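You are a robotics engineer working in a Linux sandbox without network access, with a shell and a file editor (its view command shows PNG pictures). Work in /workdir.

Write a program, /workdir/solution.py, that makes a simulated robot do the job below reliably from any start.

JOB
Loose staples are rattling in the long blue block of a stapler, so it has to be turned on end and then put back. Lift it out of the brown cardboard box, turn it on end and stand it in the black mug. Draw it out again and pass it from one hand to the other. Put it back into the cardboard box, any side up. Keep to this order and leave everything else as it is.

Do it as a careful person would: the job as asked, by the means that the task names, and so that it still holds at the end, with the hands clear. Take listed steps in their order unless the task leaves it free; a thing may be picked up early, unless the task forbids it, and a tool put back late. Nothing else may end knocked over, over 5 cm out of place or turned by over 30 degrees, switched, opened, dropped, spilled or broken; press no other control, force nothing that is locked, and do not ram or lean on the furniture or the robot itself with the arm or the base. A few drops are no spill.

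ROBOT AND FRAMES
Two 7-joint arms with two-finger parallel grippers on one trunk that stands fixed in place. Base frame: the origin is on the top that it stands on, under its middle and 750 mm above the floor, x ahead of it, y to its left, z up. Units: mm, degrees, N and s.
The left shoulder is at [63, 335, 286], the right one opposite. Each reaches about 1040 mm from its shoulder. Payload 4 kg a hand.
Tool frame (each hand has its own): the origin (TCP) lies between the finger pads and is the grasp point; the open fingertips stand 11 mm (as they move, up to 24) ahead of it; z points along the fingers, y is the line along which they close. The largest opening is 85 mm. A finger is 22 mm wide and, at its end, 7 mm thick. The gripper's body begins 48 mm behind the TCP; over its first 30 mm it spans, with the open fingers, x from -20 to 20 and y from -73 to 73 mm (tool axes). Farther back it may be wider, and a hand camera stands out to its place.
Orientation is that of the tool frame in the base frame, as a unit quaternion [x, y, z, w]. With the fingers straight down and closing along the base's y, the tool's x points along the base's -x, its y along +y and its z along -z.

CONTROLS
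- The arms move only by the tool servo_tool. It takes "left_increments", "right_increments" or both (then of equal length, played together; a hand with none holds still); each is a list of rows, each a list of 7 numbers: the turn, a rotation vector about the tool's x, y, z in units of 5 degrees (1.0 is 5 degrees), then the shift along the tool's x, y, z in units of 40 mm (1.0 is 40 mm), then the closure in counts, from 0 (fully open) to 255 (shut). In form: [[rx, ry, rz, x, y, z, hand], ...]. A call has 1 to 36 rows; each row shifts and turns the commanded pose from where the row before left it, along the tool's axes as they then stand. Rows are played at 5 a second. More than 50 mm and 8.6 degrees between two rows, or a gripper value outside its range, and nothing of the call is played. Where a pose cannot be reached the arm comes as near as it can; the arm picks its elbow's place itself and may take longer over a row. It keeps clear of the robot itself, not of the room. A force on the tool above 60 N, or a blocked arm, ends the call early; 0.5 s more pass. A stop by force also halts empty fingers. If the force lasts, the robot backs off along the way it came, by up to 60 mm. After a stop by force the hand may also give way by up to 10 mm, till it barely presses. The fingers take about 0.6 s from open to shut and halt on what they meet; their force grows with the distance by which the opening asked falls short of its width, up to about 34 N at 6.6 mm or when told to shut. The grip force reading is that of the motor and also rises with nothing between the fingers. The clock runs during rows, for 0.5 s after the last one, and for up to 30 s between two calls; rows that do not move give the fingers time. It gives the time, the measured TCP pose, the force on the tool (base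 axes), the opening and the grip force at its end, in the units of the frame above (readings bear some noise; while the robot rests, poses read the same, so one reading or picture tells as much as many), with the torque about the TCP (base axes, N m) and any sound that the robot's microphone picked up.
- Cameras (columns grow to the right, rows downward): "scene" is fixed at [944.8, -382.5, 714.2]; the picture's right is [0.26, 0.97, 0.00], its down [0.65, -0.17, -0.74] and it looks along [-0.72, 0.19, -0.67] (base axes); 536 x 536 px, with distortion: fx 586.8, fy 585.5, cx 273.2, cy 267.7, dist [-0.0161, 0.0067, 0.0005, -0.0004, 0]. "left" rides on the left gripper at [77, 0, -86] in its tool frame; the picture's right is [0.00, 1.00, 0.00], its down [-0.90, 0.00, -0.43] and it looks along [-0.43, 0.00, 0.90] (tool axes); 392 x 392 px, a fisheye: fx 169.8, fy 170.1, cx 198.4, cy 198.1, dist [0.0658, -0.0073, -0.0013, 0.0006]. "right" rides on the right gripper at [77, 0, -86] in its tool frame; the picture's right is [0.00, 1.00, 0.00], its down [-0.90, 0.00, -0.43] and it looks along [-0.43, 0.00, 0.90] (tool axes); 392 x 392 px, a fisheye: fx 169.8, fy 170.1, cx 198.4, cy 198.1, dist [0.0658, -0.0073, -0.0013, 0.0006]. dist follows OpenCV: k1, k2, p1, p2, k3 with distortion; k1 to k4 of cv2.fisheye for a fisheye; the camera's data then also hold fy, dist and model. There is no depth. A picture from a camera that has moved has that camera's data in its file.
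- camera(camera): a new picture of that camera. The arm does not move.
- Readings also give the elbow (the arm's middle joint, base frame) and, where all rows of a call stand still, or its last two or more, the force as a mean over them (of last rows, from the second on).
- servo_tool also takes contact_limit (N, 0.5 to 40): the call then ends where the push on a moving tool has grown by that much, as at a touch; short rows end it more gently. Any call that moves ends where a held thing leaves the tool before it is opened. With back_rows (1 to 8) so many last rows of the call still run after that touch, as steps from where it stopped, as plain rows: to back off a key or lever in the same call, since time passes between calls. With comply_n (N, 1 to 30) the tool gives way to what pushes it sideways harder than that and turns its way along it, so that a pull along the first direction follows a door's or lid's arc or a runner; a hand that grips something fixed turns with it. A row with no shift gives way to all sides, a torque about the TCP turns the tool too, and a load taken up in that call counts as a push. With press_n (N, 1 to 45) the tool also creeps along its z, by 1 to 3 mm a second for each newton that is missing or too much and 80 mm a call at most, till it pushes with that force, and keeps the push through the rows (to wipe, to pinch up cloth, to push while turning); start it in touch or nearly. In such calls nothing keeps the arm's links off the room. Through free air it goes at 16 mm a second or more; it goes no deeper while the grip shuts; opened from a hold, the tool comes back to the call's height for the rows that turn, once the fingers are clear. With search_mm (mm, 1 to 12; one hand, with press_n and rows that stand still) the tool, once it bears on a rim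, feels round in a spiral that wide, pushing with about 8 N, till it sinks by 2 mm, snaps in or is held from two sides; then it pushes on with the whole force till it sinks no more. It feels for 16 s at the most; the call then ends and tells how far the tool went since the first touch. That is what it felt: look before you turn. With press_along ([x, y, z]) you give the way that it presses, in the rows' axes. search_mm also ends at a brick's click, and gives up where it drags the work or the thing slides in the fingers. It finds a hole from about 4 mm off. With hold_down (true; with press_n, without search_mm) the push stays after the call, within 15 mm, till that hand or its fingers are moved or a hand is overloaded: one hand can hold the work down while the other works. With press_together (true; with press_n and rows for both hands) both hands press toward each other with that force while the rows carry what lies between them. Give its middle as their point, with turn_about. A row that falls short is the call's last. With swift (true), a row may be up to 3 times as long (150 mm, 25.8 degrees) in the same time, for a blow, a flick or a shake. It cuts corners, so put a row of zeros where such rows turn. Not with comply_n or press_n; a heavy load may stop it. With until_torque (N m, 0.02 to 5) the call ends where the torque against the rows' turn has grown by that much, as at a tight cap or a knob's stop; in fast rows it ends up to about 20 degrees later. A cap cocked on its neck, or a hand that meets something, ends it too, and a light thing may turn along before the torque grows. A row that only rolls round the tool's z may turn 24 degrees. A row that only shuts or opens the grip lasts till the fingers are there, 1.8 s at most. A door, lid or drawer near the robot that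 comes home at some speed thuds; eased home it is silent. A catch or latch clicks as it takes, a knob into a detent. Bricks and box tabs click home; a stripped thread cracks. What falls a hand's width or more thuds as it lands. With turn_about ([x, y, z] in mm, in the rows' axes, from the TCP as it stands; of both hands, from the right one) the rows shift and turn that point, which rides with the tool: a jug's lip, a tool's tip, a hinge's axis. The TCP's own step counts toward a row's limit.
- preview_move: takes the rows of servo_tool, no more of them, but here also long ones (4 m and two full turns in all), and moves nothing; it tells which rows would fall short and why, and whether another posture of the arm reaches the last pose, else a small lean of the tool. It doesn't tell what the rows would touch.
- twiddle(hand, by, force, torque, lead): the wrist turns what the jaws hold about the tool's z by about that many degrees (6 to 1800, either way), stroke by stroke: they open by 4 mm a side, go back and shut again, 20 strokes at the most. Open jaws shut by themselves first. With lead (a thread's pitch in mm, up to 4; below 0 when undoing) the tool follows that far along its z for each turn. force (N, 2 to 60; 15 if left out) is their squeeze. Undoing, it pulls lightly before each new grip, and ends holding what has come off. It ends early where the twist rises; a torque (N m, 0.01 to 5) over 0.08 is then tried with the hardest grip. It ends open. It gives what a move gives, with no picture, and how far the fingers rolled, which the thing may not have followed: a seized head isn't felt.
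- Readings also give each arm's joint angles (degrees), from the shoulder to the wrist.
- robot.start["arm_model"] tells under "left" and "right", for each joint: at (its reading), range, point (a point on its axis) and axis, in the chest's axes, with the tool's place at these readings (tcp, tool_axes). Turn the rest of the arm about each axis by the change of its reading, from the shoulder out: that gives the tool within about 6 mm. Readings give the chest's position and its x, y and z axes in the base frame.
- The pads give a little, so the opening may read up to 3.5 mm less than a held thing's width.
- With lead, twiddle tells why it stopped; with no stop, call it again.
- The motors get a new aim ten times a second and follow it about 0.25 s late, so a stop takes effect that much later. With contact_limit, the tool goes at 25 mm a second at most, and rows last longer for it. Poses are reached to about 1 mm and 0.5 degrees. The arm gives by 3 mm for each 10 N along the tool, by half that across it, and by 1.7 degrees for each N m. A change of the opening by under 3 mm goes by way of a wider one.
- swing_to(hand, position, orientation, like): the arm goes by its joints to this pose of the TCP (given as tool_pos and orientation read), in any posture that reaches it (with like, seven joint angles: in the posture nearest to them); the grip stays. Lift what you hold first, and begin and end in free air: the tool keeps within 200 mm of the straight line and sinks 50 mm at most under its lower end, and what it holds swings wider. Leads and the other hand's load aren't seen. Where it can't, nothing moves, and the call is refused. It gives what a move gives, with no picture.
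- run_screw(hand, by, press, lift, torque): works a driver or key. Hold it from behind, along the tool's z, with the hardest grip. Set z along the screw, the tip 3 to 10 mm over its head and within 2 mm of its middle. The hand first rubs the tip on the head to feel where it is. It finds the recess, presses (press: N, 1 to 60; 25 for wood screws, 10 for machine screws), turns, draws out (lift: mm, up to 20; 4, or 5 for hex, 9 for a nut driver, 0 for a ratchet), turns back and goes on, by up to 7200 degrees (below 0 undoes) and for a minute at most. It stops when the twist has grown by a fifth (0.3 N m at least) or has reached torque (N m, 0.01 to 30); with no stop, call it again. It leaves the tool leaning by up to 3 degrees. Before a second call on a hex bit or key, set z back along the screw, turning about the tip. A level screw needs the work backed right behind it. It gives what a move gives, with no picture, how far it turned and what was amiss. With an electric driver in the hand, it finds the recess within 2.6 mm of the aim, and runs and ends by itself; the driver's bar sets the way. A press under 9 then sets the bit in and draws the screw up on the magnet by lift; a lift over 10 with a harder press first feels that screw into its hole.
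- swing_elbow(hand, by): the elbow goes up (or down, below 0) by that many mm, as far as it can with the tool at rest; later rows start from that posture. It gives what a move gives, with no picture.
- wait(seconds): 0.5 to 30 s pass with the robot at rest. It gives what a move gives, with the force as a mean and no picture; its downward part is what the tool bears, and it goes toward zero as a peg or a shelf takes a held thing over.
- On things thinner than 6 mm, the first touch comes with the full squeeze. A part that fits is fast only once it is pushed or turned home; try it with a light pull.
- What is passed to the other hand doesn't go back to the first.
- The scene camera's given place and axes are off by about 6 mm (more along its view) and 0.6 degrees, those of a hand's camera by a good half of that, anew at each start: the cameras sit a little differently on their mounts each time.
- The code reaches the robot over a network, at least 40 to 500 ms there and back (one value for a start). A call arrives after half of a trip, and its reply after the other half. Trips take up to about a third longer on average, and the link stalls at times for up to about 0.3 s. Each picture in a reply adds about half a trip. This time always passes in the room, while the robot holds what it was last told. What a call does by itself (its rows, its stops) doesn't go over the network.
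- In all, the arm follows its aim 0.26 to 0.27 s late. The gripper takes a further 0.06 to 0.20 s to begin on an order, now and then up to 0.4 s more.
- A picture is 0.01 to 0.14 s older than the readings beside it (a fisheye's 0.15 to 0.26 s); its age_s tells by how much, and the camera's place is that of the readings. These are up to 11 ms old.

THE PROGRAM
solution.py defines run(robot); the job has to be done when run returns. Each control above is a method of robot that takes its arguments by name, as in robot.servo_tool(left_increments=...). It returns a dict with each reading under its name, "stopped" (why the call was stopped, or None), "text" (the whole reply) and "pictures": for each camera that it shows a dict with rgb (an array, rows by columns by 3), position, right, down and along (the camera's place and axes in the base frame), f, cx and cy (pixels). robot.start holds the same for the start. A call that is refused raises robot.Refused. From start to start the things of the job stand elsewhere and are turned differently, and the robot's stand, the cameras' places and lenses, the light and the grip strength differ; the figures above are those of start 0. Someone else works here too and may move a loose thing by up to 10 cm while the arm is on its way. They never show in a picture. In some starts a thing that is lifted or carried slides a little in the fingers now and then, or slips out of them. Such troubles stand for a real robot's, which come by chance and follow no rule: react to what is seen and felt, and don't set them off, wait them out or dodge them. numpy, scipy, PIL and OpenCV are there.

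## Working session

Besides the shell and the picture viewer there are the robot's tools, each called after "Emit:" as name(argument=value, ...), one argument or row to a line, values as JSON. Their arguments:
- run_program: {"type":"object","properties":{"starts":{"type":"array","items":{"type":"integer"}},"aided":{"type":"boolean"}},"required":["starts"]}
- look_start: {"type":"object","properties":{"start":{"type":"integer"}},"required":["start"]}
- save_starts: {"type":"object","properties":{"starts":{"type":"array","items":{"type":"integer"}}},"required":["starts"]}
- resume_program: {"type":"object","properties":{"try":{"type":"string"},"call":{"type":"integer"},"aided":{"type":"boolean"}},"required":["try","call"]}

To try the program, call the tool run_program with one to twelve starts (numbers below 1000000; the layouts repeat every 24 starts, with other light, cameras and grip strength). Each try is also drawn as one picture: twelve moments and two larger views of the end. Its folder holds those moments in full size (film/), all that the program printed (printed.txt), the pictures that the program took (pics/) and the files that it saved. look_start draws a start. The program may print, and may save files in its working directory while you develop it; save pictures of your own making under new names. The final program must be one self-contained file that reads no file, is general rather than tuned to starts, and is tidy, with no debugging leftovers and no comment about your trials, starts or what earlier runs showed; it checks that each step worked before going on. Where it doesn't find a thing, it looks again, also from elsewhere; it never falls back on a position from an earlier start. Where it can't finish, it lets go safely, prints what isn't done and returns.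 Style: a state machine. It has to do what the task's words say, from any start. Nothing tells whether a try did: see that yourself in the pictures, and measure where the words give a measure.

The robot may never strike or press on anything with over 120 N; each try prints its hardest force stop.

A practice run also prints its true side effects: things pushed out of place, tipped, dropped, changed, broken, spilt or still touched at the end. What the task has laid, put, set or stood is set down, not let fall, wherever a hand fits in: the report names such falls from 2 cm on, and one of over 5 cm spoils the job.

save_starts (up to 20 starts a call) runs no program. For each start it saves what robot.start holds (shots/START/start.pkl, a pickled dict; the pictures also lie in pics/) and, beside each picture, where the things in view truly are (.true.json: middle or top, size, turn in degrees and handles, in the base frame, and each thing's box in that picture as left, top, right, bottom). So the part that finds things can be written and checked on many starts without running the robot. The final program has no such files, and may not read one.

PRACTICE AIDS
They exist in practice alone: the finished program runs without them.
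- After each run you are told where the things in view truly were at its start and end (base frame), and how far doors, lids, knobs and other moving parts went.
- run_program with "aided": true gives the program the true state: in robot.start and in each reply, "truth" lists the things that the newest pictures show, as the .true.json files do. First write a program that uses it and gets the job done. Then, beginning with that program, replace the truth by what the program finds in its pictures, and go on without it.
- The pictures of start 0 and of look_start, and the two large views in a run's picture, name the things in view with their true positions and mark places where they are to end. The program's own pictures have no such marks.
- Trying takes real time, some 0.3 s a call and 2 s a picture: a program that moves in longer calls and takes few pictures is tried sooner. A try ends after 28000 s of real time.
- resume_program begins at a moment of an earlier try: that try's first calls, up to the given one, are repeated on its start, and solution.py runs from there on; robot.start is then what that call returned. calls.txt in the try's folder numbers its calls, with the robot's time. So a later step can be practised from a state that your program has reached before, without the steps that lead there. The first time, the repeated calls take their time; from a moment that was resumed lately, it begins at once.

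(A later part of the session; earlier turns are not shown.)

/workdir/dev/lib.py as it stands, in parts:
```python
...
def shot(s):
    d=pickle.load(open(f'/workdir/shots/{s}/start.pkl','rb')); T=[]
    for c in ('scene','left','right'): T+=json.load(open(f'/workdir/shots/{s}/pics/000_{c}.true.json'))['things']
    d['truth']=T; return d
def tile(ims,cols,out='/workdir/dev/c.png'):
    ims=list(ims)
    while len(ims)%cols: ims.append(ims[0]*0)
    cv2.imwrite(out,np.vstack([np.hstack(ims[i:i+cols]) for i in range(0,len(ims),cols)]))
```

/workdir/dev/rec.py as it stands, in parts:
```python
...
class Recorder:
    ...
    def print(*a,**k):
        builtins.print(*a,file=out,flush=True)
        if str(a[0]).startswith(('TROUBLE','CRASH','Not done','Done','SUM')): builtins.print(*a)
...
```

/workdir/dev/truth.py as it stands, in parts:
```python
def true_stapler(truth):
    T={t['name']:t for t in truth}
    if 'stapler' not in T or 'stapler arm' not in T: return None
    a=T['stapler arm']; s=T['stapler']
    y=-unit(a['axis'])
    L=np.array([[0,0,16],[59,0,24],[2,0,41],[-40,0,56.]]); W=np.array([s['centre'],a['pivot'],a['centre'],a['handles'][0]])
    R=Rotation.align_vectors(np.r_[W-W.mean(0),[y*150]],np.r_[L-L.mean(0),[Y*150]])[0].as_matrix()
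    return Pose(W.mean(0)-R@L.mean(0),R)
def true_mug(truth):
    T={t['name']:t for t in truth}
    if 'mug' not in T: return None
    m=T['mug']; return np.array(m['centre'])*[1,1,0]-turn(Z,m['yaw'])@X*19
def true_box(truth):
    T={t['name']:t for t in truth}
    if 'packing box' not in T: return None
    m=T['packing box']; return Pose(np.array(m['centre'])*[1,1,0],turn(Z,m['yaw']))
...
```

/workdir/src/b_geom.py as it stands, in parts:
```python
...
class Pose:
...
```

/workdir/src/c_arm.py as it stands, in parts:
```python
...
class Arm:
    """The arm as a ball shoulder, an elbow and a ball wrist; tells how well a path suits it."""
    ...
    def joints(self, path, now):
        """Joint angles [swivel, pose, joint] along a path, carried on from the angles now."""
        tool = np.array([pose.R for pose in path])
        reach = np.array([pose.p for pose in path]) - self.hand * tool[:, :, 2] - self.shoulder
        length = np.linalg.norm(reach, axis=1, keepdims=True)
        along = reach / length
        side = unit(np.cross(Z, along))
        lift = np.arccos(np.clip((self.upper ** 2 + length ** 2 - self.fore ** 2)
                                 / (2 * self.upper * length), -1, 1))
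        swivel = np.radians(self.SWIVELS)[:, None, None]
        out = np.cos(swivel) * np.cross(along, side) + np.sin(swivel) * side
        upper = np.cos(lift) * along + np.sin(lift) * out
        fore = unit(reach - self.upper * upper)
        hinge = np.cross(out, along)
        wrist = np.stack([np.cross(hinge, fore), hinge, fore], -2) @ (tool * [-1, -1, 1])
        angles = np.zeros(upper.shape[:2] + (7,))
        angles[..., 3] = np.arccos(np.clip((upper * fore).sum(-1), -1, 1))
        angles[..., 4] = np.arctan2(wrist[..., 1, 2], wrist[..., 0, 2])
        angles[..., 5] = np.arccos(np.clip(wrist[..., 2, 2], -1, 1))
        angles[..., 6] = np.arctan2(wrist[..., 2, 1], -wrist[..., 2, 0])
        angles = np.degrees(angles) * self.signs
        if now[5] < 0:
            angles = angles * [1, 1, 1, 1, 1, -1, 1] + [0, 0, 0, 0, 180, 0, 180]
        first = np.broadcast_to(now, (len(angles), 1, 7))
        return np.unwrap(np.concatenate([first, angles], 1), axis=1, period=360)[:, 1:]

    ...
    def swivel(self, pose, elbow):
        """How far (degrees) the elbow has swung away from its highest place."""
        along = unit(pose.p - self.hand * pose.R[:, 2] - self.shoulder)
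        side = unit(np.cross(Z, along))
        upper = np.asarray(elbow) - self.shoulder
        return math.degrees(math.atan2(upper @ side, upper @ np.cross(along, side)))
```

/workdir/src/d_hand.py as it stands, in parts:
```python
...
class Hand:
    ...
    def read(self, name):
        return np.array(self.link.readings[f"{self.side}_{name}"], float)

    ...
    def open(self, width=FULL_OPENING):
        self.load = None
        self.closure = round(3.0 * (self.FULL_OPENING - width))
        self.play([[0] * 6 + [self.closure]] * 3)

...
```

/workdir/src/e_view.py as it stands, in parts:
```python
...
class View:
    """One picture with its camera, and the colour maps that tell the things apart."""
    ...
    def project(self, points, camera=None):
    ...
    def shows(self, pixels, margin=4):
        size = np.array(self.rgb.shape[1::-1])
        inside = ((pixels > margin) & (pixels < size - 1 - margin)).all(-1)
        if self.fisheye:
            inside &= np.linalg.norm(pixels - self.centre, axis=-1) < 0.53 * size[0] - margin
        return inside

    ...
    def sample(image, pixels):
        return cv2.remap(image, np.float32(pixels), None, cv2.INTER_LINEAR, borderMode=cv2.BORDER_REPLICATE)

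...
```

```bash
cd /workdir && cat src/e_view.py dev/truth.py dev/proto.py dev/rec.py dev/lib.py
```

```text
# ------------------------------------------------------------------ seeing

class View:
    """One picture with its camera, and the colour maps that tell the things apart."""

    def __init__(self, picture, mount=Pose(), gains=(1, 1, 1)):
        u, _, v = np.linalg.svd(np.transpose([picture["right"], picture["down"], picture["along"]]))
        self.given = Pose(picture["position"], u @ v)
        self.pose = self.given @ mount
        self.focal = np.array([picture["f"], picture.get("fy", picture["f"])])
        self.centre = np.array([picture["cx"], picture["cy"]])
        self.lens = np.r_[picture.get("dist", []), np.zeros(5)]
        self.fisheye = picture.get("model") == "fisheye"
        self.rgb = cv2.GaussianBlur(picture["rgb"].astype(np.float32), (0, 0), 0.6) * np.float32(gains)
        red, green, blue = cv2.split(self.rgb)
        self.maps = {
            "blue": np.clip(np.minimum(blue - green, 0.75 * (blue - red)) / (blue + 12) / 0.25, -0.2, 1),
            "brown": np.clip(np.minimum(red - green, 1.2 * (green - blue)) / (red + 12) / 0.2, -0.2, 1),
            "light": np.log(np.minimum(green, blue) + 12),
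            "dark": -np.log(self.rgb.max(axis=2) + 12),
        }

    def project(self, points, camera=None):
        camera = camera or self.pose
        x, y, z = np.moveaxis((np.asarray(points) - camera.p) @ camera.R, -1, 0)
        k = self.lens
        if self.fisheye:
            r = np.hypot(x, y) + 1e-9
            t = np.arctan2(r, z)
            scale = t * (1 + k[0] * t ** 2 + k[1] * t ** 4 + k[2] * t ** 6 + k[3] * t ** 8) / r
            x, y = x * scale, y * scale
        else:
            depth = np.maximum(z, 0.5 * np.hypot(x, y) + 1e-6)
            x, y = x / depth, y / depth
            r2 = x * x + y * y
            scale = 1 + k[0] * r2 + k[1] * r2 ** 2 + k[4] * r2 ** 3
            x, y = (x * scale + 2 * k[2] * x * y + k[3] * (r2 + 2 * x * x),
                    y * scale + 2 * k[3] * x * y + k[2] * (r2 + 2 * y * y))
        return np.stack([x, y], -1) * self.focal + self.centre

    def rays(self, pixels):
        pixels = (np.asarray(pixels, float) - self.centre) / self.focal
        ideal = pixels
        if self.fisheye:
            t = r = np.linalg.norm(pixels, axis=-1, keepdims=True) + 1e-9
            for _ in range(6):
                t = r / (1 + sum(self.lens[i] * t ** (2 * i + 2) for i in range(4)))
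            ideal = pixels / r * np.tan(np.minimum(t, 1.5))
        return unit(np.concatenate([ideal, np.ones_like(ideal[..., :1])], -1)) @ self.pose.R.T

    def shows(self, pixels, margin=4):
        size = np.array(self.rgb.shape[1::-1])
        inside = ((pixels > margin) & (pixels < size - 1 - margin)).all(-1)
        if self.fisheye:
            inside &= np.linalg.norm(pixels - self.centre, axis=-1) < 0.53 * size[0] - margin
        return inside

    @staticmethod
    def sample(image, pixels):
        return cv2.remap(image, np.float32(pixels), None, cv2.INTER_LINEAR, borderMode=cv2.BORDER_REPLICATE)

    def edges(self, colour, pixels, normals, reach):
        """How far out along each normal the colour ends (pixels), and how plain that edge is."""
        offsets = np.arange(-2 * reach - 6, 2 * reach + 7) / 2
        lines = pixels[:, None] + offsets[:, None] * normals[:, None]
        value, rgb = self.sample(self.maps[colour], lines), self.sample(self.rgb, lines)
        drop = (value[:, :-12] + value[:, 2:-10] - value[:, 10:-2] - value[:, 12:]) / 2
        change = np.linalg.norm(rgb[:, 4:-8] - rgb[:, 8:-4], axis=2)
        change /= change.max(axis=1, keepdims=True) + 8
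        score = np.clip(drop, 0, 0.8) * (0.3 + change) * (1 - 0.4 * (offsets[6:-6] / reach) ** 2)
        rows, best = np.arange(len(score)), np.clip(score.argmax(1), 1, score.shape[1] - 2)
        before, at, after = (score[rows, best + i] for i in (-1, 0, 1))
        fine = np.clip(0.5 * (after - before) / np.maximum(2 * at - before - after, 1e-6), -1, 1)
        return offsets[6:-6][best] + fine / 2, np.clip(drop[rows, best] / 0.4 - 0.3, 0, 1)


def silhouette(corners, eye, spacing=4.0):
    """Points along the outline of a convex solid as seen from eye, and the outline's direction."""
    rays = unit(corners - eye)
    flat = rays @ turn_onto(Z, rays.mean(0))
    flat = flat[:, :2] / np.maximum(flat[:, 2:], 0.05)
    loop = corners[cv2.convexHull(np.float32(flat), returnPoints=False)[:, 0]]
    loop = np.vstack([loop, loop[:1]])
    seen = np.r_[0, np.cumsum(np.linalg.norm(np.diff(unit(loop - eye), axis=0), axis=1))]
    stride = spacing / np.linalg.norm(corners.mean(0) - eye)
    at = np.arange(0.5 * stride, seen[-1], stride)
    side = np.searchsorted(seen, at) - 1
    points = np.transpose([np.interp(at, seen, axis) for axis in loop.T])
    return points, unit(loop[side + 1] - loop[side])


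def cuboid(xs, ys, zs):
    return np.array([(x, y, z) for x in xs for y in ys for z in zs], float)

def true_stapler(truth):
    T={t['name']:t for t in truth}
    if 'stapler' not in T or 'stapler arm' not in T: return None
    a=T['stapler arm']; s=T['stapler']
    y=-unit(a['axis'])
    L=np.array([[0,0,16],[59,0,24],[2,0,41],[-40,0,56.]]); W=np.array([s['centre'],a['pivot'],a['centre'],a['handles'][0]])
    R=Rotation.align_vectors(np.r_[W-W.mean(0),[y*150]],np.r_[L-L.mean(0),[Y*150]])[0].as_matrix()
    return Pose(W.mean(0)-R@L.mean(0),R)
def true_mug(truth):
    T={t['name']:t for t in truth}
    if 'mug' not in T: return None
    m=T['mug']; return np.array(m['centre'])*[1,1,0]-turn(Z,m['yaw'])@X*19
def true_box(truth):
    T={t['name']:t for t in truth}
    if 'packing box' not in T: return None
    m=T['packing box']; return Pose(np.array(m['centre'])*[1,1,0],turn(Z,m['yaw']))
def side_grip(u,n,th):
    return Pose([u,0,n],turn(Y,-th)@np.diag([1.,-1,-1]))
def run(robot):
    link=Link(robot); L,R=Hand(link,'left'),Hand(link,'right')
    W={}
    def see(cam,note):
        robot.note=note
        t=link.call('camera',camera=cam)['truth']; upd(t)
        S=W['S']; print('see',note,cam,'S',S.p.round(1),S.R[:,0].round(2),S.R[:,2].round(2),'M',W['M'].round(0),'B',W['B'].p,[x['now'] for x in t if x['name']=='stapler arm'])
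        for h in (L,R):
            if h.load is not None:
                h.load=h.pose.inverse@S; g=h.load.inverse; print('   grip',h.side,g.p.round(1),'th',round(math.degrees(math.atan2(g.R[0,2],-g.R[2,2])),1))
    def upd(t):
        for k,f in (('S',true_stapler),('M',true_mug),('B',true_box)):
            v=f(t)
            if v is not None: W[k]=v
    upd(robot.start['truth'])
    def overlook(h,target,height,heading):
        Rr=turn(Z,heading)@DOWN@turn(Y,12)
        h.move(Pose(np.array(target)*[1,1,0]+Z*height-Rr@[77,0,-86],Rr))
    try:
        L.move(Pose([400,330,340],turn(Z,120)@DOWN))
        overlook(R,W['M'],330,90); see('right','mug'); see('scene','survey')
        overlook(R,W['S'].p,300,180); see('right','box')
        G=side_grip(-44,50,22)
        R.open(58)
        for i in range(3):
            S0=W['S']; R.move((S0@G).shifted(Z*70)); see('right','pre')
            if S0.gap(W['S'])[0]<3: break
        print('touch',R.feel(W['S']@G,8)); see('right','at')
        print('shut',R.shut()); R.load=G.inverse
        R.move(R.pose.shifted(Z*115)); see('right','lift')
        def stand(az,tip): return Pose(W['M']+Z*(tip+75),turn(Z,az)@turn(Y,90))@Pose([0,0,-26])
        def rate(az):
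            a=stand(az,120)@R.load.inverse; b=stand(az,8)@R.load.inverse
            return min(R.route(a,b,stand(az,8)@side_grip(-46,52,45))[0],30)-0.02*abs(az-90)
        az=max(range(0,360,15),key=rate); print('az',az,rate(az))
        R.move(R.pose.shifted(Z*60))
        R.move(stand(az,150)@R.load.inverse); see('right','hover'); see('scene','hover')
        for i in range(2):
            R.move(stand(az,115)@R.load.inverse); see('right','hover2')
        print('touch',R.feel(stand(az,0)@R.load.inverse,5)); see('right','down')
        R.open(62); see('right','released')
        R.move(R.pose@Pose([0,0,-60])); see('right','back'); see('scene','back')
        G=side_grip(-46,52,45)
        R.move(W['S']@G@Pose([0,0,-55])); see('right','pre2')
        print('touch',R.feel(W['S']@G,6))
        print('shut',R.shut()); R.load=G.inverse; see('right','at2')
        print('touch',R.feel(R.pose.shifted(Z*30),8))
        R.move(R.pose.shifted(Z*90)); see('right','out')
        def level(yaw): return Pose(W['B'].p+Z*120,turn(Z,yaw)@turn(Y,35))
        yaw=max(range(45,106,15),key=lambda y:min(R.route(level(y)@R.load.inverse)[0],25)-0.05*abs(y-90)); print('yaw',yaw)
        R.move((level(yaw)@R.load.inverse).shifted(Z*60))
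        R.move(level(yaw)@R.load.inverse); see('right','offer'); see('scene','offer')
        G=side_grip(14,48,-10)
        L.open(62)
        L.move(W['S']@G@Pose([0,0,-140])); see('left','pre3a')
        L.move(W['S']@G@Pose([0,0,-60])); see('left','pre3')
        print('touch',L.feel(W['S']@G,6))
        print('shut',L.shut()); L.load=G.inverse; see('left','both')
        R.open(62); R.move(R.pose@Pose([0,0,-80])); see('left','taken'); see('right','taken')
        R.move(Pose([400,-330,330],turn(Z,200)@DOWN))
        def lay(z): return Pose(W['B'].p+Z*z,W['B'].R)
        L.move(lay(110)@L.load.inverse); see('left','over'); see('scene','over')
        L.move(lay(60)@L.load.inverse)
        print('touch',L.feel(lay(-3)@L.load.inverse,5)); see('left','laid')
        L.open(58); L.move(L.pose.shifted(Z*150)); see('left','end')
    except Trouble as e:
        print('TROUBLE',repr(e)); L.load=R.load=None; link.call('wait',seconds=1); see('scene','trouble'); see('right','trouble'); see('left','trouble'); print('SUM end',W['S'].p.round(),W['S'].R[:,0].round(2),W['S'].R[:,2].round(2))

# ---- development recorder (not part of the final program)
import pickle, traceback, time as _time
class Recorder:
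    def __init__(s,robot):
        s._r=robot; s.start=robot.start; s.Refused=robot.Refused; s.log=[]; s.state=dict(robot.start); s.n=0; s.note=''
        s.log.append(dict(n=0,note='start',reply=dict(robot.start),state={}))
    def __getattr__(s,name):
        def f(**kw):
            r=getattr(s._r,name)(**kw); s.n+=1
            s.state.update({k:v for k,v in r.items() if k not in('pictures','truth','text','arm_model')})
            if name=='camera':
                s.log.append(dict(n=s.n,note=s.note,cam=kw['camera'],reply=r,state={k:v for k,v in s.state.items() if k not in('pictures','truth','text','arm_model')}))
            elif name!='preview_move':
                h=kw.get('hand') or ('left' if 'left_increments' in kw else 'right')
                g=lambda k:s.state[h+'_'+k]
                print(f"  #{s.n} {s.state['clock']:.1f} {name[:7]} {h[0]} n={len(kw.get(h+'_increments',[]))} p={g('tool_pos')} F={g('force')} op={g('opening')} J={[round(j) for j in g('joint angles')]} ez={g('elbow')[2]:.0f}", ('STOP: '+r['stopped'].split('; the commanded')[0]) if r['stopped'] else '', *[f'{k}: {v}' for k,v in r.items() if 'sound' in k or 'short' in k or 'heard' in k])
            return r
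        return f
_run=run
def run(robot):
    global print
    import builtins
    out=open('log.txt','w')
    def print(*a,**k):
        builtins.print(*a,file=out,flush=True)
        if str(a[0]).startswith(('TROUBLE','CRASH','Not done','Done','SUM')): builtins.print(*a)
    rec=Recorder(robot)
    try: _run(rec)
    except Exception: print('CRASH',traceback.format_exc())
    finally: pickle.dump(rec.log,open('log.pkl','wb'))
import pickle, glob, os, sys, json
for f in sorted(glob.glob('/workdir/src/[a-e]_*.py')): exec(open(f).read())
exec(open('/workdir/dev/truth.py').read())
np.set_printoptions(precision=2,suppress=True,linewidth=160)
def shot(s):
    d=pickle.load(open(f'/workdir/shots/{s}/start.pkl','rb')); T=[]
    for c in ('scene','left','right'): T+=json.load(open(f'/workdir/shots/{s}/pics/000_{c}.true.json'))['things']
    d['truth']=T; return d
def tile(ims,cols,out='/workdir/dev/c.png'):
    ims=list(ims)
    while len(ims)%cols: ims.append(ims[0]*0)
    cv2.imwrite(out,np.vstack([np.hstack(ims[i:i+cols]) for i in range(0,len(ims),cols)]))
```

```bash
cd /workdir && cat dev/shape.py; ls runs | head -50; nproc; free -g
```

```text
exec(open('/workdir/dev/lib.py').read())
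from scipy.optimize import least_squares
from scipy.sparse import lil_matrix
U=np.array([0,.012,.035,.09,.2,.35,.5,.65,.8,.91,.965,.988,1.])
def cover(q):
    u=q[0]+(q[1]-q[0])*U; w,t,b=q[2:15],q[15:28],q[28:41]; s=q[41]
    prof=np.array([[1,0],[1,s],[q[42],q[43]],[q[44],q[45]],[0,1]])
    prof=np.r_[prof,prof[-2::-1]*[-1,1]]
    return np.array([[u[i],w[i]*a,b[i]+(t[i]-b[i])*c] for i in range(len(U)) for a,c in prof])
w0=np.array([8,11,14,16,17,17.5,17.5,17,16,15,13,11,8.]); t0=np.array([50,53,55,56,57,57,56,53,48,44,41,39,36.]); b0=np.array([42,42,42,42,41.5,40,38.5,36,32,29,28,28,28.])
q0=np.r_[-69,72,w0,t0,b0,.4,.85,.75,.5,.94]
BOXP=cuboid((-95,95),(-62.5,62.5),(0,50))
obs=[]; g=0
def add(pic,S,B,g): obs.append(dict(v=View(pic),S=S,B=B,g=g))
for s in range(40):
    d=shot(s); B=true_box(d['truth']); add(d['pictures']['scene'],B.shifted(Z*4),B,g); g+=1
for r in sorted(glob.glob('/workdir/runs/009_*')):
    L=pickle.load(open(r+'/log.pkl','rb')); B=true_box(L[0]['reply']['truth'])
    for e in L[1:]:
        if e['note'] in('box','pre','at') and e['cam']=='right': add(e['reply']['pictures']['right'],B.shifted(Z*4),B,g)
    g+=1
B=Pose([460,-80,0],turn(Z,90))
for tag,cam,r in pickle.load(open('/workdir/runs/003_start0/log.pkl','rb')):
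    if cam=='right' and not tag.startswith('mug'): add(r['pictures'][cam],B.shifted(Z*4),B,g)
g+=1
G=g; x=np.r_[q0,np.zeros(6*G)]; nq=len(q0)
def contour(C,eye):
    rays=unit(C-eye); flat=rays@turn_onto(Z,rays.mean(0)); flat=flat[:,:2]/flat[:,2:]
    idx=cv2.convexHull(np.float32(flat),returnPoints=False)[:,0]; out=[]
    for a,b in zip(idx,np.roll(idx,-1)):
        n=max(1,int(np.linalg.norm(rays[a]-rays[b])*np.linalg.norm(C[a]-eye)/3))
        out+=[(a,b,(k+.5)/n) for k in range(n)]
    o=np.array(out); return o[:,0].astype(int),o[:,1].astype(int),o[:,2:]
def parts(q):
    C=cover(q); return C
for it,reach in enumerate([9,6,4,3,3,2,2]):
    C=cover(x[:nq]); M=[]
    for o in obs:
        v=o['v']; cam=v.given.nudged(x[nq+6*o['g']:][:6])
        for name,P,pose,col in (('c',C,o['S'],'blue'),('b',BOXP,o['B'],'brown')):
            W=pose(P); a,b,t=contour(W,cam.p)
            p=W[a]+(W[b]-W[a])*t; px=v.project(p,cam); d=unit(v.project(p+unit(W[b]-W[a])*.1,cam)-px); n=np.c_[d[:,1],-d[:,0]]
            off,wt=v.edges(col,px,n,reach); wt=wt*v.shows(px)
            if name=='c': wt=wt*((abs(P[a,0]-P[b,0])<45))
            else: wt=wt*.6
            M.append((o,name,pose,a,b,t,px+n*off[:,None],n,wt))
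    def res(x):
        C=cover(x[:nq]); out=[]
        for o,name,pose,a,b,t,tg,n,wt in M:
            P=C if name=='c' else BOXP; cam=o['v'].given.nudged(x[nq+6*o['g']:][:6])
            out.append(((o['v'].project(pose(P[a]+(P[b]-P[a])*t),cam)-tg)*n).sum(1)*wt)
        q=x[:nq]; dq=q-q0
        reg=[dq[:41]*.1,dq[41:]*10]+[np.diff(dq[k:k+13],2)*.7 for k in (2,15,28)]
        return np.concatenate(out+reg+[(x[nq:].reshape(-1,6)/[5,5,5,.5,.5,.5]).ravel()*.7])
    r0=res(x); J=np.zeros((len(r0),len(x)))
    grp=np.concatenate([np.full(len(m[-1]),m[0]['g']) for m in M]+[np.full(nq+33,-1),np.repeat(np.arange(G),6)])
    for k in range(3):
        r0=res(x)
        for j in range(nq):
            e=np.zeros(len(x)); e[j]=.01; J[:,j]=(res(x+e)-r0)/.01
        for j in range(6):
            e=np.zeros(len(x)); e[nq+j::6]=.01; d=(res(x+e)-r0)/.01; m=grp>=0; J[np.nonzero(m)[0],nq+6*grp[m]+j]=d[m]
        w=1/(1+(r0/(reach*.25))**2); w[-(nq+33+6*G):]=1
        x=x-np.linalg.solve(J.T@(J*w[:,None]),J.T@(w*r0))
    print(reach,np.median(abs(r0[r0!=0])))
q=x[:nq]; print('u',q[0]+(q[1]-q[0])*U); print('w',q[2:15]); print('t',q[15:28]); print('b',q[28:41]); print(q[41:])
print(x[nq:].reshape(-1,6)[40:]); print(x[nq:].reshape(-1,6)[:40].std(0),x[nq:].reshape(-1,6)[:40].mean(0))
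pickle.dump((x,nq),open('/workdir/dev/shape.pkl','wb'))
003_start0
004_start0
005_start0
006_start0
007_start0
008_start0
009_start1
009_start10
009_start11
009_start12
009_start2
009_start3
009_start4
009_start5
009_start6
009_start7
009_start8
009_start9
2
               total        used        free      shared  buff/cache   available
Mem:               3           0           3           0           0           3
Swap:              0           0           0
```

```bash
cd /workdir && cat > dev/t1.py <<'EOF'
exec(open('/workdir/dev/lib.py').read())
log=pickle.load(open('runs/009_start2/log.pkl','rb'))
ims=[]
for e in log[1:]:
    p=e['reply']['pictures'][e['cam']]
    im=cv2.resize(p['rgb'][...,::-1],(320,320),interpolation=cv2.INTER_AREA).copy()
    cv2.putText(im,e['note']+' '+e['cam'],(4,14),0,0.5,(0,0,255),1)
    ims.append(im)
tile(ims,6)
print(len(ims))
EOF
python3 dev/t1.py
```

```text
28
```

View /workdir/dev/c.png

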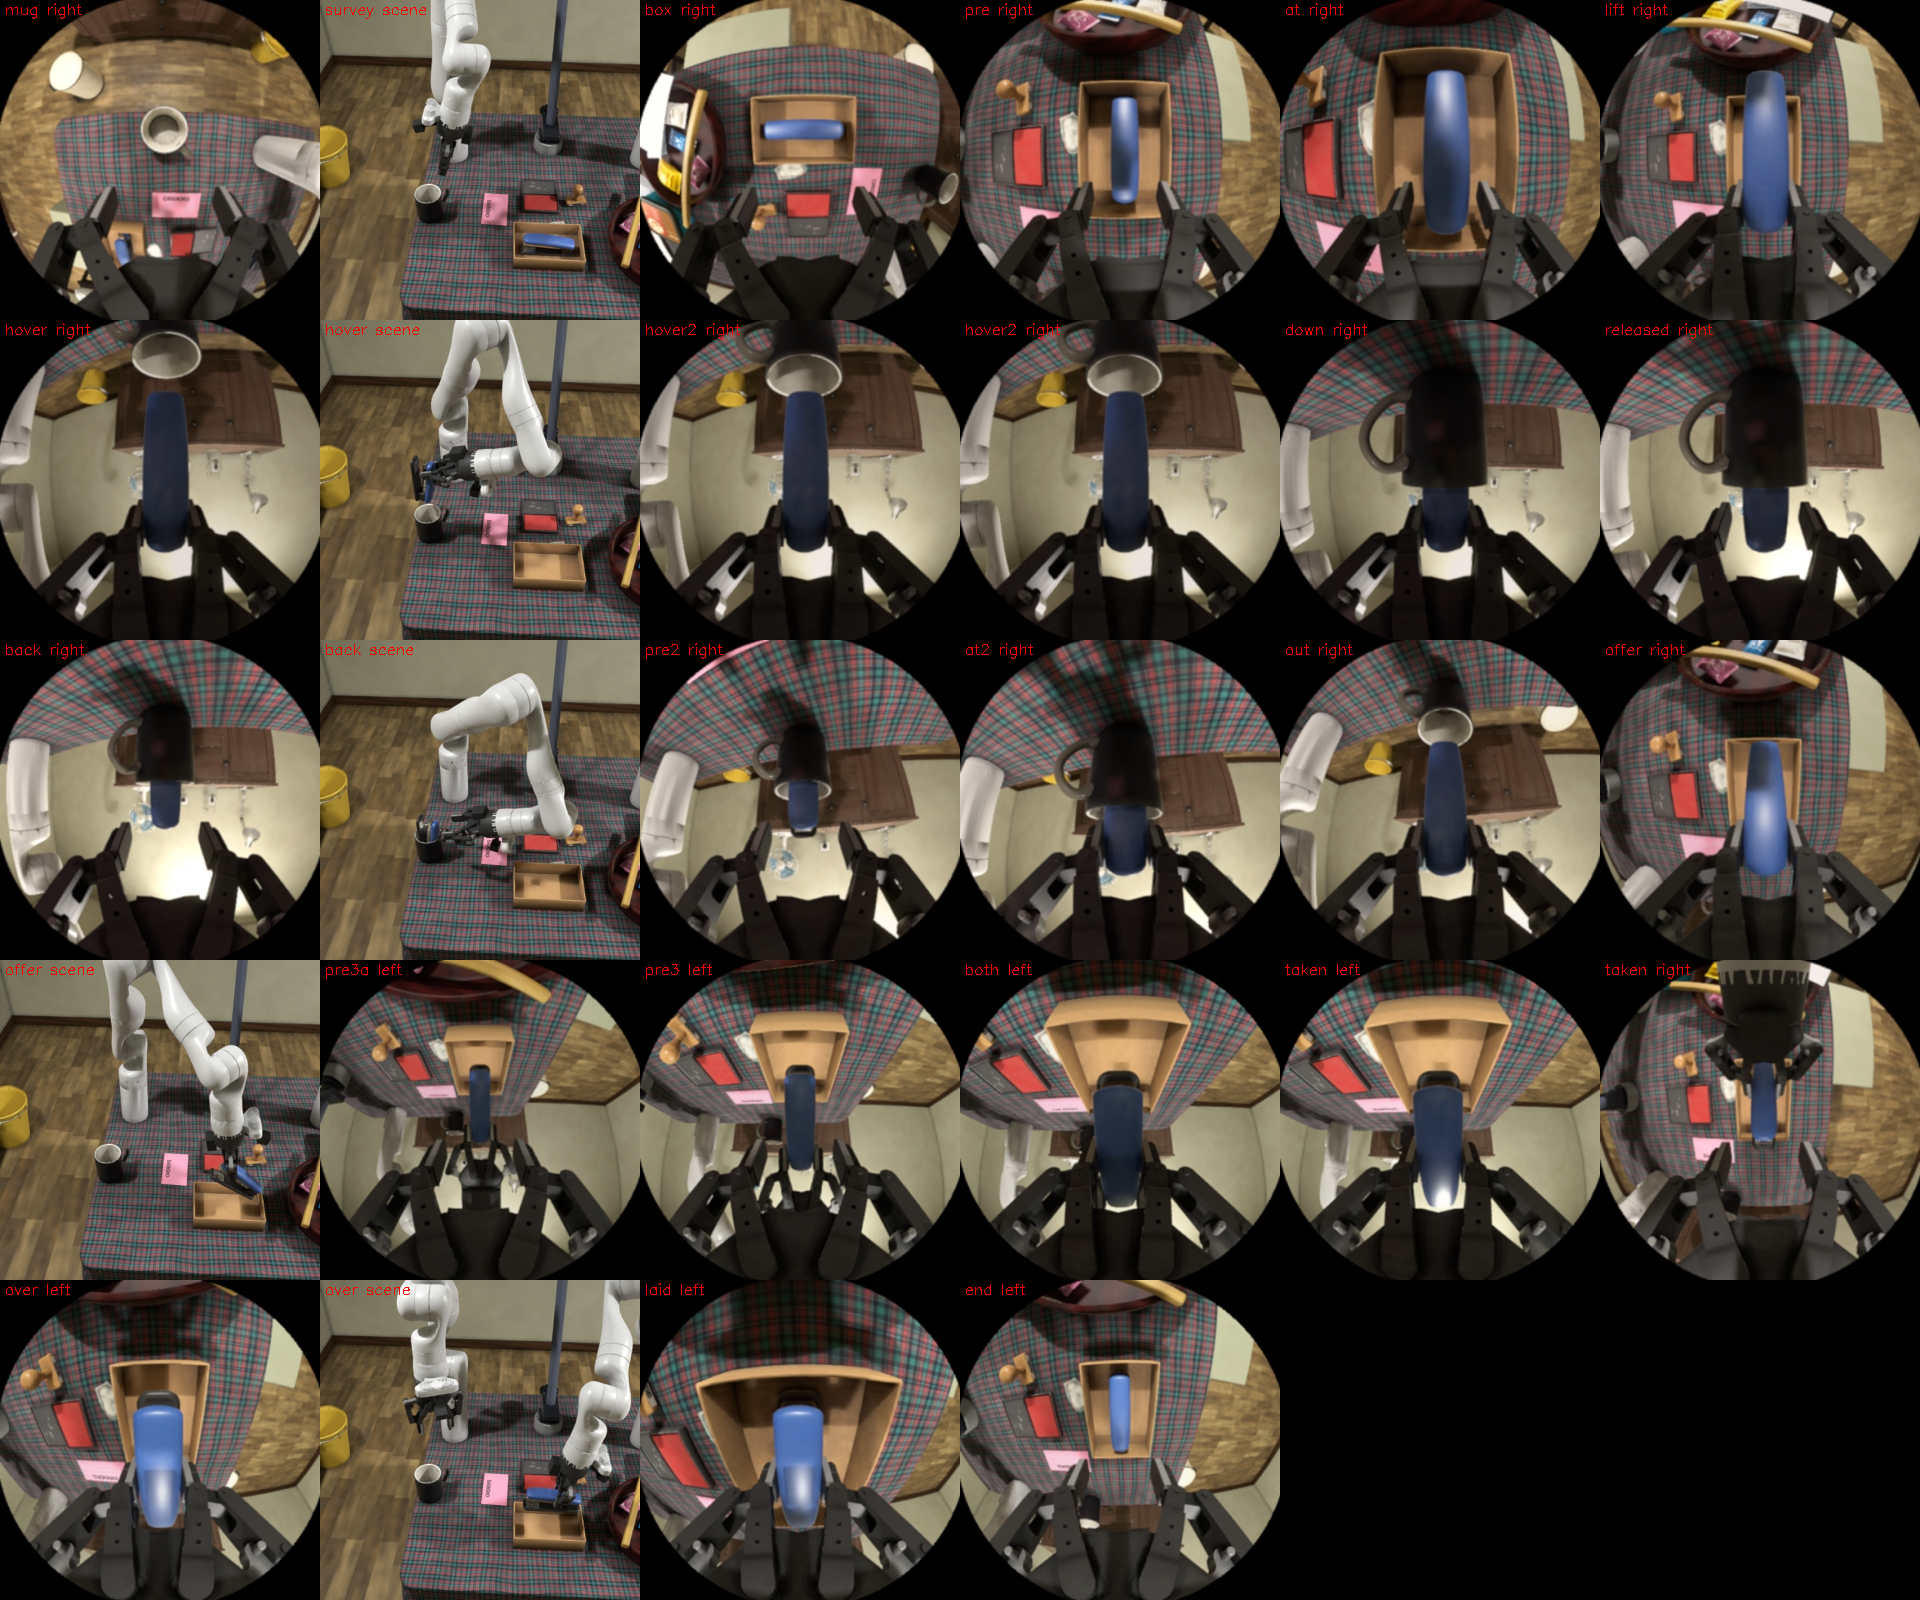

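```bash
cd /workdir && cat > dev/t2.py <<'EOF'
exec(open('/workdir/dev/lib.py').read())
for s in range(0,26):
    d=shot(s)
    M=true_mug(d['truth']); B=true_box(d['truth'])
    print(s,'L',np.round(d['left_tool_pos']).astype(int),np.round(d['left_joint angles']).astype(int),'R',np.round(d['right_tool_pos']).astype(int),np.round(d['right_joint angles']).astype(int),None if M is None else M[:2].round(),B.p[:2])
d=shot(0)
for side in ('left','right'):
    chest=Pose(d["chest position"], np.transpose(d["chest axes"]))
    a=Arm(d['arm_model'][side],chest); print(a.signs,a.low,a.high,a.shoulder,a.upper,a.fore,a.hand)
EOF
python3 dev/t2.py
```

```text
0 L [542 -38 286] [ 31  45 -17  44  12  92 137] R [ 486 -468  335] [  22   27   64   80  -24   88 -139] [ 471. -402.] [460. -80.]
1 L [370  68 404] [ 46  12   8  74  -2  93 142] R [ 353 -294  384] [110 -30  64  96  27  97 134] [ 330. -327.] [510. -30.]
2 L [542  46 356] [ 24  37 -16  46   9  98 144] R [ 491 -483  344] [  13   25   53   76  -20   88 -142] [ 344. -377.] [460. -30.]
3 L [449  99 316] [ 14  22 -25  80   9  80 141] R [ 371 -272  326] [118 -32  73 103  30  87 131] [ 535. -284.] [510. -30.]
4 L [460 -12 377] [ 35  31 -12  52   6  97 136] R [ 516 -478  314] [  15   30   56   77  -25   86 -140] [ 430. -381.] [510. -80.]
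5 L [370  66 396] [ 68  14  38  76  -9  92 149] R [ 372 -271  348] [117 -30  73 100  28  90 133] [ 618. -239.] [460. -30.]
6 L [539  70 341] [ 20  35 -19  54  11  93 145] R [ 374 -268  397] [117 -27  72  91  26  97 136] [ 562. -280.] [460. -30.]
7 L [458  36 384] [ 36  26  -1  59   0  95 144] R [ 498 -401  307] [  33   28   68   85  -26   84 -145] [ 619. -260.] [460. -80.]
8 L [368  75 341] [ 21  14 -24  86   6  82 135] R [ 424 -340  325] [118 -39  78  96  38  92 138] [ 476. -223.] [460. -30.]
9 L [460 -12 402] [ 36  32 -10  46   5 102 136] R [ 424 -462  316] [  24   15   58   94  -13   78 -145] [ 338. -390.] [460. -30.]
10 L [457  46 411] [ 29  26 -12  55   5 100 141] R [ 319 -200  388] [ 34  -4   7  95   0  88 153] [ 543. -263.] [460. -30.]
11 L [447 106 310] [  9  22 -31  82  11  79 140] R [ 361 -284  394] [112 -28  67  93  26  98 136] [ 320. -322.] [510. -30.]
12 L [360 110 396] [ 17   9 -23  81   4  91 140] R [ 480 -255  329] [-34  35 -78  82  34  90 138] [ 477. -186.] [460. -30.]
13 L [452  84 319] [ 19  23 -20  77   8  81 141] R [ 362 -284  390] [112 -28  68  94  26  97 136] [ 621. -246.] [460. -30.]
14 L [460  14 379] [ 41  28   5  57  -2  96 144] R [ 380 -260  339] [122 -32  74 100  31  90 129] [ 499. -379.] [510. -30.]
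15 L [458  40 382] [ 30  26 -11  60   5  94 141] R [ 371 -273  324] [121 -36  70 104  34  90 125] [ 486. -360.] [460. -30.]
16 L [460  -4 369] [ 39  30  -1  56   0  95 140] R [ 442 -374  327] [  46   18   71   93  -17   82 -153] [ 358. -379.] [460. -30.]
17 L [368  78 332] [ 20  14 -24  87   6  80 135] R [ 345 -304  363] [108 -33  62 101  29  95 132] [ 426. -343.] [460. -30.]
18 L [457  52 363] [ 25  25 -18  65   7  91 139] R [ 364 -281  335] [114 -30  71 103  28  88 134] [ 543. -240.] [510. -80.]
19 L [368  80 347] [ 22  13 -21  85   5  83 136] R [ 378 -261  394] [122 -30  71  91  29  99 131] [ 595. -321.] [460. -30.]
20 L [360 111 362] [ 15  10 -25  87   4  84 140] R [ 457 -294  321] [-44  32 -81  88  32  87 143] [ 677. -265.] [560. -30.]
21 L [369  71 349] [ 22  14 -24  84   6  83 134] R [ 473 -413  309] [  33   24   66   89  -22   82 -145] [ 460. -344.] [460. -30.]
22 L [544   3 321] [ 27  41 -18  46  12  95 140] R [ 396 -372  354] [107 -34  74  96  33  94 147] [ 492. -434.] [510. -80.]
23 L [458  44 415] [ 34  26  -4  54   2 101 143] R [ 352 -296  346] [111 -33  65 103  29  92 132] [ 387. -274.] [510. -30.]
24 L [540  62 306] [ 18  36 -23  59  13  88 142] R [ 410 -474  380] [  24   12   59   85  -10   89 -145] [ 471. -402.] [460. -80.]
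25 L [457  55 368] [ 24  25 -19  65   8  91 139] R [ 380 -259  358] [124 -33  72  96  32  94 127] [ 330. -327.] [510. -30.]
[-1.  1.  1.  1.  1.  1.  1.] [-175. -126. -175.    2. -175. -117. -175.] [175. 126. 175. 145. 175. 117. 175.] [ 59.77 329.92 286.  ] 420.7663313771228 314.4078311350461 309.49999120124323
[ 1.  1. -1.  1. -1.  1. -1.] [-175. -126. -175.    2. -175. -117. -175.] [175. 126. 175. 145. 175. 117. 175.] [  60.03 -330.08  286.  ] 420.7958296986754 314.3411361816756 309.50028888464385
```

```bash
cd /workdir && cat > dev/t3.py <<'EOF'
exec(open('/workdir/dev/lib.py').read())
for s in range(1,13):
    log=pickle.load(open(f'runs/009_start{s}/log.pkl','rb'))
    for e in log[1:]:
        if e['note'] not in ('mug','box','hover','pre3','end') or e['cam']=='scene': continue
        v=View(e['reply']['pictures'][e['cam']])
        body=v.rgb[345:375,170:225].reshape(-1,3).mean(0)
        g=np.stack(np.meshgrid(np.arange(250,700,5.),np.arange(-400,100,5.),[0.]),-1)[:,:,0]
        px=v.project(g); c=v.sample(v.rgb,px)[v.shows(px)&(px[...,1]<230)]
        cl=np.median(c,0) if len(c) else np.ones(3)
        S=true_stapler(e['reply']['truth']); b=np.ones(3)
        if S is not None:
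            px=v.project(S([[u,w,52] for u in range(-50,40,5) for w in (-8,0,8)]))[None]; b=np.median(v.sample(v.rgb,px)[0],0)
        if s in(1,2,4,7,9): print(s,e['note'].ljust(5),e['cam'][0],'body',body.round(),(body/body[1]).round(2),'cloth',cl.round(),(cl/cl[1]).round(2),'blue',b.round())
EOF
python3 dev/t3.py 2>/dev/null
```

```text
1 mug   r body [43. 41. 38.] [1.03 1.   0.91] cloth [105.  99. 101.] [1.06 1.   1.02] blue [ 91. 100. 132.]
1 box   r body [25. 22. 17.] [1.1  1.   0.74] cloth [103.  95.  95.] [1.08 1.   1.  ] blue [110. 144. 213.]
1 hover r body [17. 13. 12.] [1.32 1.   0.9 ] cloth [88. 86. 84.] [1.03 1.   0.98] blue [45. 52. 72.]
1 pre3  l body [17. 14. 12.] [1.17 1.   0.83] cloth [107.  96.  94.] [1.11 1.   0.98] blue [39. 48. 66.]
1 end   l body [28. 26. 24.] [1.07 1.   0.89] cloth [111.  96.  92.] [1.16 1.   0.96] blue [117. 149. 219.]
2 mug   r body [43. 40. 35.] [1.07 1.   0.88] cloth [117. 106.  99.] [1.1  1.   0.94] blue [108. 130. 183.]
2 box   r body [20. 17. 12.] [1.16 1.   0.68] cloth [103.  90.  85.] [1.14 1.   0.94] blue [ 92. 113. 164.]
2 hover r body [13.  9.  7.] [1.39 1.   0.78] cloth [56. 53. 46.] [1.07 1.   0.87] blue [36. 40. 54.]
2 pre3  l body [19. 16. 13.] [1.18 1.   0.8 ] cloth [112.  97.  90.] [1.15 1.   0.92] blue [36. 45. 60.]
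2 end   l body [34. 32. 28.] [1.05 1.   0.88] cloth [120. 102.  88.] [1.17 1.   0.86] blue [105. 136. 199.]
4 mug   r body [44. 44. 41.] [1.   1.   0.93] cloth [118. 113. 117.] [1.05 1.   1.04] blue [161. 189. 251.]
4 box   r body [19. 18. 14.] [1.07 1.   0.76] cloth [99. 94. 94.] [1.05 1.   1.  ] blue [105. 141. 215.]
4 hover r body [14. 12. 10.] [1.19 1.   0.87] cloth [86. 89. 93.] [0.97 1.   1.05] blue [44. 52. 73.]
4 pre3  l body [21. 19. 16.] [1.13 1.   0.83] cloth [123. 113. 110.] [1.09 1.   0.98] blue [42. 53. 72.]
4 end   l body [32. 31. 28.] [1.03 1.   0.91] cloth [112. 101.  97.] [1.11 1.   0.96] blue [124. 157. 230.]
7 mug   r body [35. 32. 26.] [1.1  1.   0.81] cloth [108.  94.  84.] [1.16 1.   0.89] blue [44. 39. 30.]
7 box   r body [22. 19. 13.] [1.17 1.   0.67] cloth [93. 83. 75.] [1.12 1.   0.9 ] blue [ 77.  95. 141.]
7 hover r body [22. 18. 14.] [1.22 1.   0.79] cloth [106.  96.  88.] [1.1  1.   0.92] blue [ 70.  90. 139.]
7 pre3  l body [22. 19. 16.] [1.16 1.   0.84] cloth [98. 87. 81.] [1.12 1.   0.92] blue [37. 46. 64.]
7 end   l body [39. 37. 33.] [1.06 1.   0.9 ] cloth [116. 100.  92.] [1.16 1.   0.92] blue [117. 149. 218.]
9 mug   r body [28. 27. 21.] [1.03 1.   0.8 ] cloth [110. 105.  99.] [1.05 1.   0.94] blue [52. 52. 49.]
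9 box   r body [19. 18. 13.] [1.07 1.   0.71] cloth [101.  94.  87.] [1.08 1.   0.93] blue [ 85. 112. 161.]
9 hover r body [15. 12. 10.] [1.2  1.   0.78] cloth [93. 94. 91.] [1.   1.   0.97] blue [41. 50. 66.]
9 pre3  l body [17. 14. 12.] [1.18 1.   0.8 ] cloth [97. 84. 79.] [1.15 1.   0.93] blue [32. 40. 55.]
9 end   l body [32. 30. 27.] [1.05 1.   0.88] cloth [108.  91.  81.] [1.18 1.   0.89] blue [ 98. 128. 186.]
```

```bash
cd /workdir && python3 - <<'EOF'
s=open('src/c_arm.py').read()
s=s.replace('''        angles = np.zeros(upper.shape[:2] + (7,))
        angles[..., 3]''','''        angles = np.zeros(upper.shape[:2] + (7,))
        angles[..., 0] = np.arctan2(upper[..., 1], upper[..., 0])
        angles[..., 1] = np.arccos(upper[..., 2])
        angles[..., 2] = np.arctan2(hinge[..., 2], -np.cross(hinge, upper)[..., 2])
        angles[..., 3]''')
open('src/c_arm.py','w').write(s)
EOF
cat > dev/t4.py <<'EOF'
exec(open('/workdir/dev/lib.py').read())
for s in (0,1,2,7,12):
  d=shot(s)
  for side in ('left','right'):
    chest=Pose(d["chest position"], np.transpose(d["chest axes"]))
    a=Arm(d['arm_model'][side],chest)
    P=Pose(d[side+'_tool_pos'],Rotation.from_quat(d[side+'_orientation']).as_matrix())
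    sw=a.swivel(P,d[side+'_elbow']); a.SWIVELS=np.array([sw])
    print(s,side,round(sw),a.joints([P],np.array(d[side+'_joint angles']))[0,0].round(),np.round(d[side+'_joint angles']))
EOF
python3 dev/t4.py; cut -c1-170 runs/009_start2/log.txt | grep '#' | head -50
```

```text
0 left 16 [ 30.  45. -21.  45.  15.  92. 136.] [ 31.  45. -17.  44.  12.  92. 137.]
0 right 31 [  19.   28.   61.   79.  -24.   87. -140.] [  22.   27.   64.   80.  -24.   88. -139.]
1 left -1 [ 42.  13.   2.  74.  -0.  93. 140.] [ 46.  12.   8.  74.  -2.  93. 142.]
1 right -50 [ -67.   30. -115.   95.   27.   98.  133.] [110. -30.  64.  96.  27.  97. 134.]
2 left 13 [ 23.  37. -19.  47.  11.  98. 143.] [ 24.  37. -16.  46.   9.  98. 144.]
2 right 26 [  11.   26.   51.   75.  -20.   88. -143.] [  13.   25.   53.   76.  -20.   88. -142.]
7 left 2 [ 35.  26.  -3.  59.   1.  95. 142.] [ 36.  26.  -1.  59.   0.  95. 144.]
7 right 33 [  30.   29.   64.   83.  -26.   83. -146.] [  33.   28.   68.   85.  -26.   84. -145.]
12 left 6 [ 12.   9. -29.  82.   4.  91. 139.] [ 17.   9. -23.  81.   4.  91. 140.]
12 right -46 [-36.  34. -81.  83.  34.  91. 137.] [-34.  35. -78.  82.  34.  90. 138.]
  #1 3.9 servo_t l n=16 p=[398.5, 330.4, 340.0] F=[0.5, 0.0, -0.2] op=84.9 J=[6, 4, 8, 96, -1, 80, 61] ez=706 
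  #2 7.4 servo_t r n=14 p=[345.0, -320.1, 229.4] F=[-0.3, 1.0, 0.6] op=85.2 J=[43, 4, 31, 120, 12, 60, -108] ez=704 
  #5 11.6 servo_t r n=15 p=[404.6, -29.8, 201.4] F=[0.3, 0.8, -0.7] op=85.2 J=[53, 21, 8, 103, 7, 48, -50] ez=680 
  #7 13.6 servo_t r n=3 p=[404.4, -30.8, 201.8] F=[0.1, 0.6, 1.0] op=57.6 J=[53, 20, 8, 104, 7, 48, -50] ez=682 
  #8 17.5 servo_t r n=16 p=[459.2, -74.7, 124.1] F=[-0.3, -0.3, -0.2] op=58.5 J=[-4, 36, -34, 107, -1, 33, 68] ez=629 
  #10 22.1 servo_t r n=18 p=[459.5, -73.3, 54.8] F=[0.5, 0.2, 0.5] op=58.1 J=[-2, 44, -31, 110, 2, 23, 68] ez=592 
  #12 24.3 servo_t r n=4 p=[459.8, -73.4, 55.1] F=[0.5, 0.4, 0.6] op=35.3 J=[-2, 44, -32, 110, 2, 23, 68] ez=590 
  #13 25.8 servo_t r n=4 p=[460.7, -72.5, 171.5] F=[-0.4, -0.2, -2.3] op=35.3 J=[-5, 31, -36, 103, -4, 41, 68] ez=649 
  #15 27.6 servo_t r n=2 p=[459.4, -73.1, 231.2] F=[-0.3, -0.6, -2.4] op=35.3 J=[-7, 26, -37, 98, -5, 51, 67] ez=664 
  #16 31.5 servo_t r n=14 p=[349.3, -351.3, 266.9] F=[0.0, 0.1, -1.6] op=35.3 J=[26, 37, -12, 105, 39, 103, 19] ez=626 
  #19 33.0 servo_t r n=1 p=[351.8, -353.3, 233.2] F=[0.0, 0.1, -1.6] op=35.3 J=[27, 41, -12, 106, 40, 99, 16] ez=607 
  #21 34.1 servo_t r n=1 p=[351.5, -352.3, 233.7] F=[0.1, -0.3, -1.7] op=35.3 J=[27, 40, -12, 106, 40, 99, 16] ez=606 
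  #23 40.9 servo_t r n=29 p=[351.4, -351.0, 126.1] F=[-0.2, 0.8, 0.4] op=35.3 J=[28, 54, -10, 106, 41, 88, 8] ez=533 STOP: stopped in row 29 (right hand): the force on th
  #25 42.7 servo_t r n=3 p=[351.4, -350.9, 126.1] F=[0.3, -1.8, -0.4] op=62.0 J=[28, 54, -10, 106, 41, 88, 8] ez=531 
  #27 44.1 servo_t r n=2 p=[364.1, -297.8, 149.1] F=[0.0, 0.4, -1.3] op=62.0 J=[32, 54, -12, 98, 37, 96, 10] ez=535 
  #30 46.2 servo_t r n=4 p=[362.9, -312.3, 167.2] F=[0.6, -0.4, 0.2] op=62.0 J=[21, 36, -17, 108, 36, 81, 17] ez=627 
  #32 49.9 servo_t r n=14 p=[352.0, -350.1, 125.4] F=[-0.1, 0.0, 0.4] op=62.0 J=[18, 38, -15, 115, 40, 72, 14] ez=615 
  #33 51.8 servo_t r n=4 p=[352.0, -350.0, 125.3] F=[0.1, 0.6, 0.0] op=35.6 J=[18, 39, -15, 115, 40, 72, 14] ez=618 
  #35 54.4 servo_t r n=8 p=[351.9, -349.8, 156.3] F=[0.2, 0.2, -1.8] op=35.6 J=[18, 35, -16, 114, 38, 76, 18] ez=633 
  #36 55.7 servo_t r n=3 p=[350.9, -349.7, 246.4] F=[0.3, -0.4, -1.8] op=35.6 J=[16, 24, -17, 108, 34, 88, 27] ez=669 
  #38 58.8 servo_t r n=10 p=[461.4, -36.7, 248.1] F=[-0.5, 0.1, -1.7] op=35.6 J=[11, 28, -31, 86, 8, 64, 49] ez=659 
  #39 59.9 servo_t r n=2 p=[461.2, -37.0, 187.0] F=[-0.2, 0.0, -2.3] op=35.6 J=[11, 32, -30, 92, 9, 54, 48] ez=646 
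  #42 62.2 servo_t l n=3 p=[398.9, 330.1, 339.7] F=[-0.3, -1.1, -0.3] op=62.3 J=[7, 4, 8, 96, -1, 80, 61] ez=708 
  #43 68.1 servo_t l n=26 p=[461.4, 106.3, 248.4] F=[0.2, -0.3, 0.1] op=62.3 J=[11, 23, 13, 109, -57, 66, -56] ez=673 
  #45 69.8 servo_t l n=3 p=[461.0, 49.6, 194.7] F=[0.7, -0.1, -0.5] op=62.3 J=[17, 29, 11, 111, -65, 57, -51] ez=654 
  #47 74.1 servo_t l n=16 p=[460.6, 8.2, 149.9] F=[0.2, 0.0, -0.4] op=62.3 J=[20, 35, 8, 112, -73, 50, -45] ez=631 
  #48 76.4 servo_t l n=4 p=[460.9, 8.4, 149.7] F=[1.1, -0.7, 0.7] op=34.9 J=[20, 35, 8, 112, -73, 50, -45] ez=631 
  #50 78.3 servo_t r n=3 p=[461.0, -37.2, 187.4] F=[0.8, 0.0, -0.1] op=62.1 J=[11, 32, -30, 92, 9, 54, 48] ez=646 
  #51 79.8 servo_t r n=3 p=[461.7, -50.0, 266.8] F=[0.7, 0.8, 0.0] op=62.1 J=[9, 27, -32, 85, 6, 67, 51] ez=662 
  #54 83.4 servo_t r n=11 p=[398.3, -327.9, 328.4] F=[0.8, -0.9, -0.1] op=62.1 J=[-11, 5, -12, 98, 1, 78, 19] ez=707 
  #55 84.3 servo_t r n=1 p=[400.9, -329.5, 330.2] F=[0.3, 0.2, 0.5] op=62.1 J=[-11, 5, -12, 97, 1, 78, 19] ez=705 
  #56 86.0 servo_t l n=5 p=[459.6, -14.5, 156.9] F=[0.2, -0.6, -2.1] op=34.9 J=[58, 37, 36, 91, -36, 58, -99] ez=622 
  #59 87.7 servo_t l n=2 p=[460.2, -14.8, 108.4] F=[-0.6, -0.1, -2.0] op=34.9 J=[57, 41, 34, 94, -39, 51, -96] ez=604 
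  #60 91.8 servo_t l n=17 p=[459.1, -15.9, 52.0] F=[0.6, -0.2, -1.2] op=34.9 J=[55, 46, 30, 97, -43, 44, -91] ez=578 STOP: stopped in row 17 (left hand): the force on the
  #62 93.8 servo_t l n=3 p=[459.3, -15.4, 51.9] F=[-0.2, -1.0, -0.7] op=58.4 J=[55, 46, 30, 97, -43, 44, -91] ez=578 
  #63 95.5 servo_t l n=5 p=[458.2, -14.9, 201.3] F=[-0.2, -0.3, -0.1] op=58.4 J=[60, 33, 37, 88, -31, 63, -103] ez=636 
```

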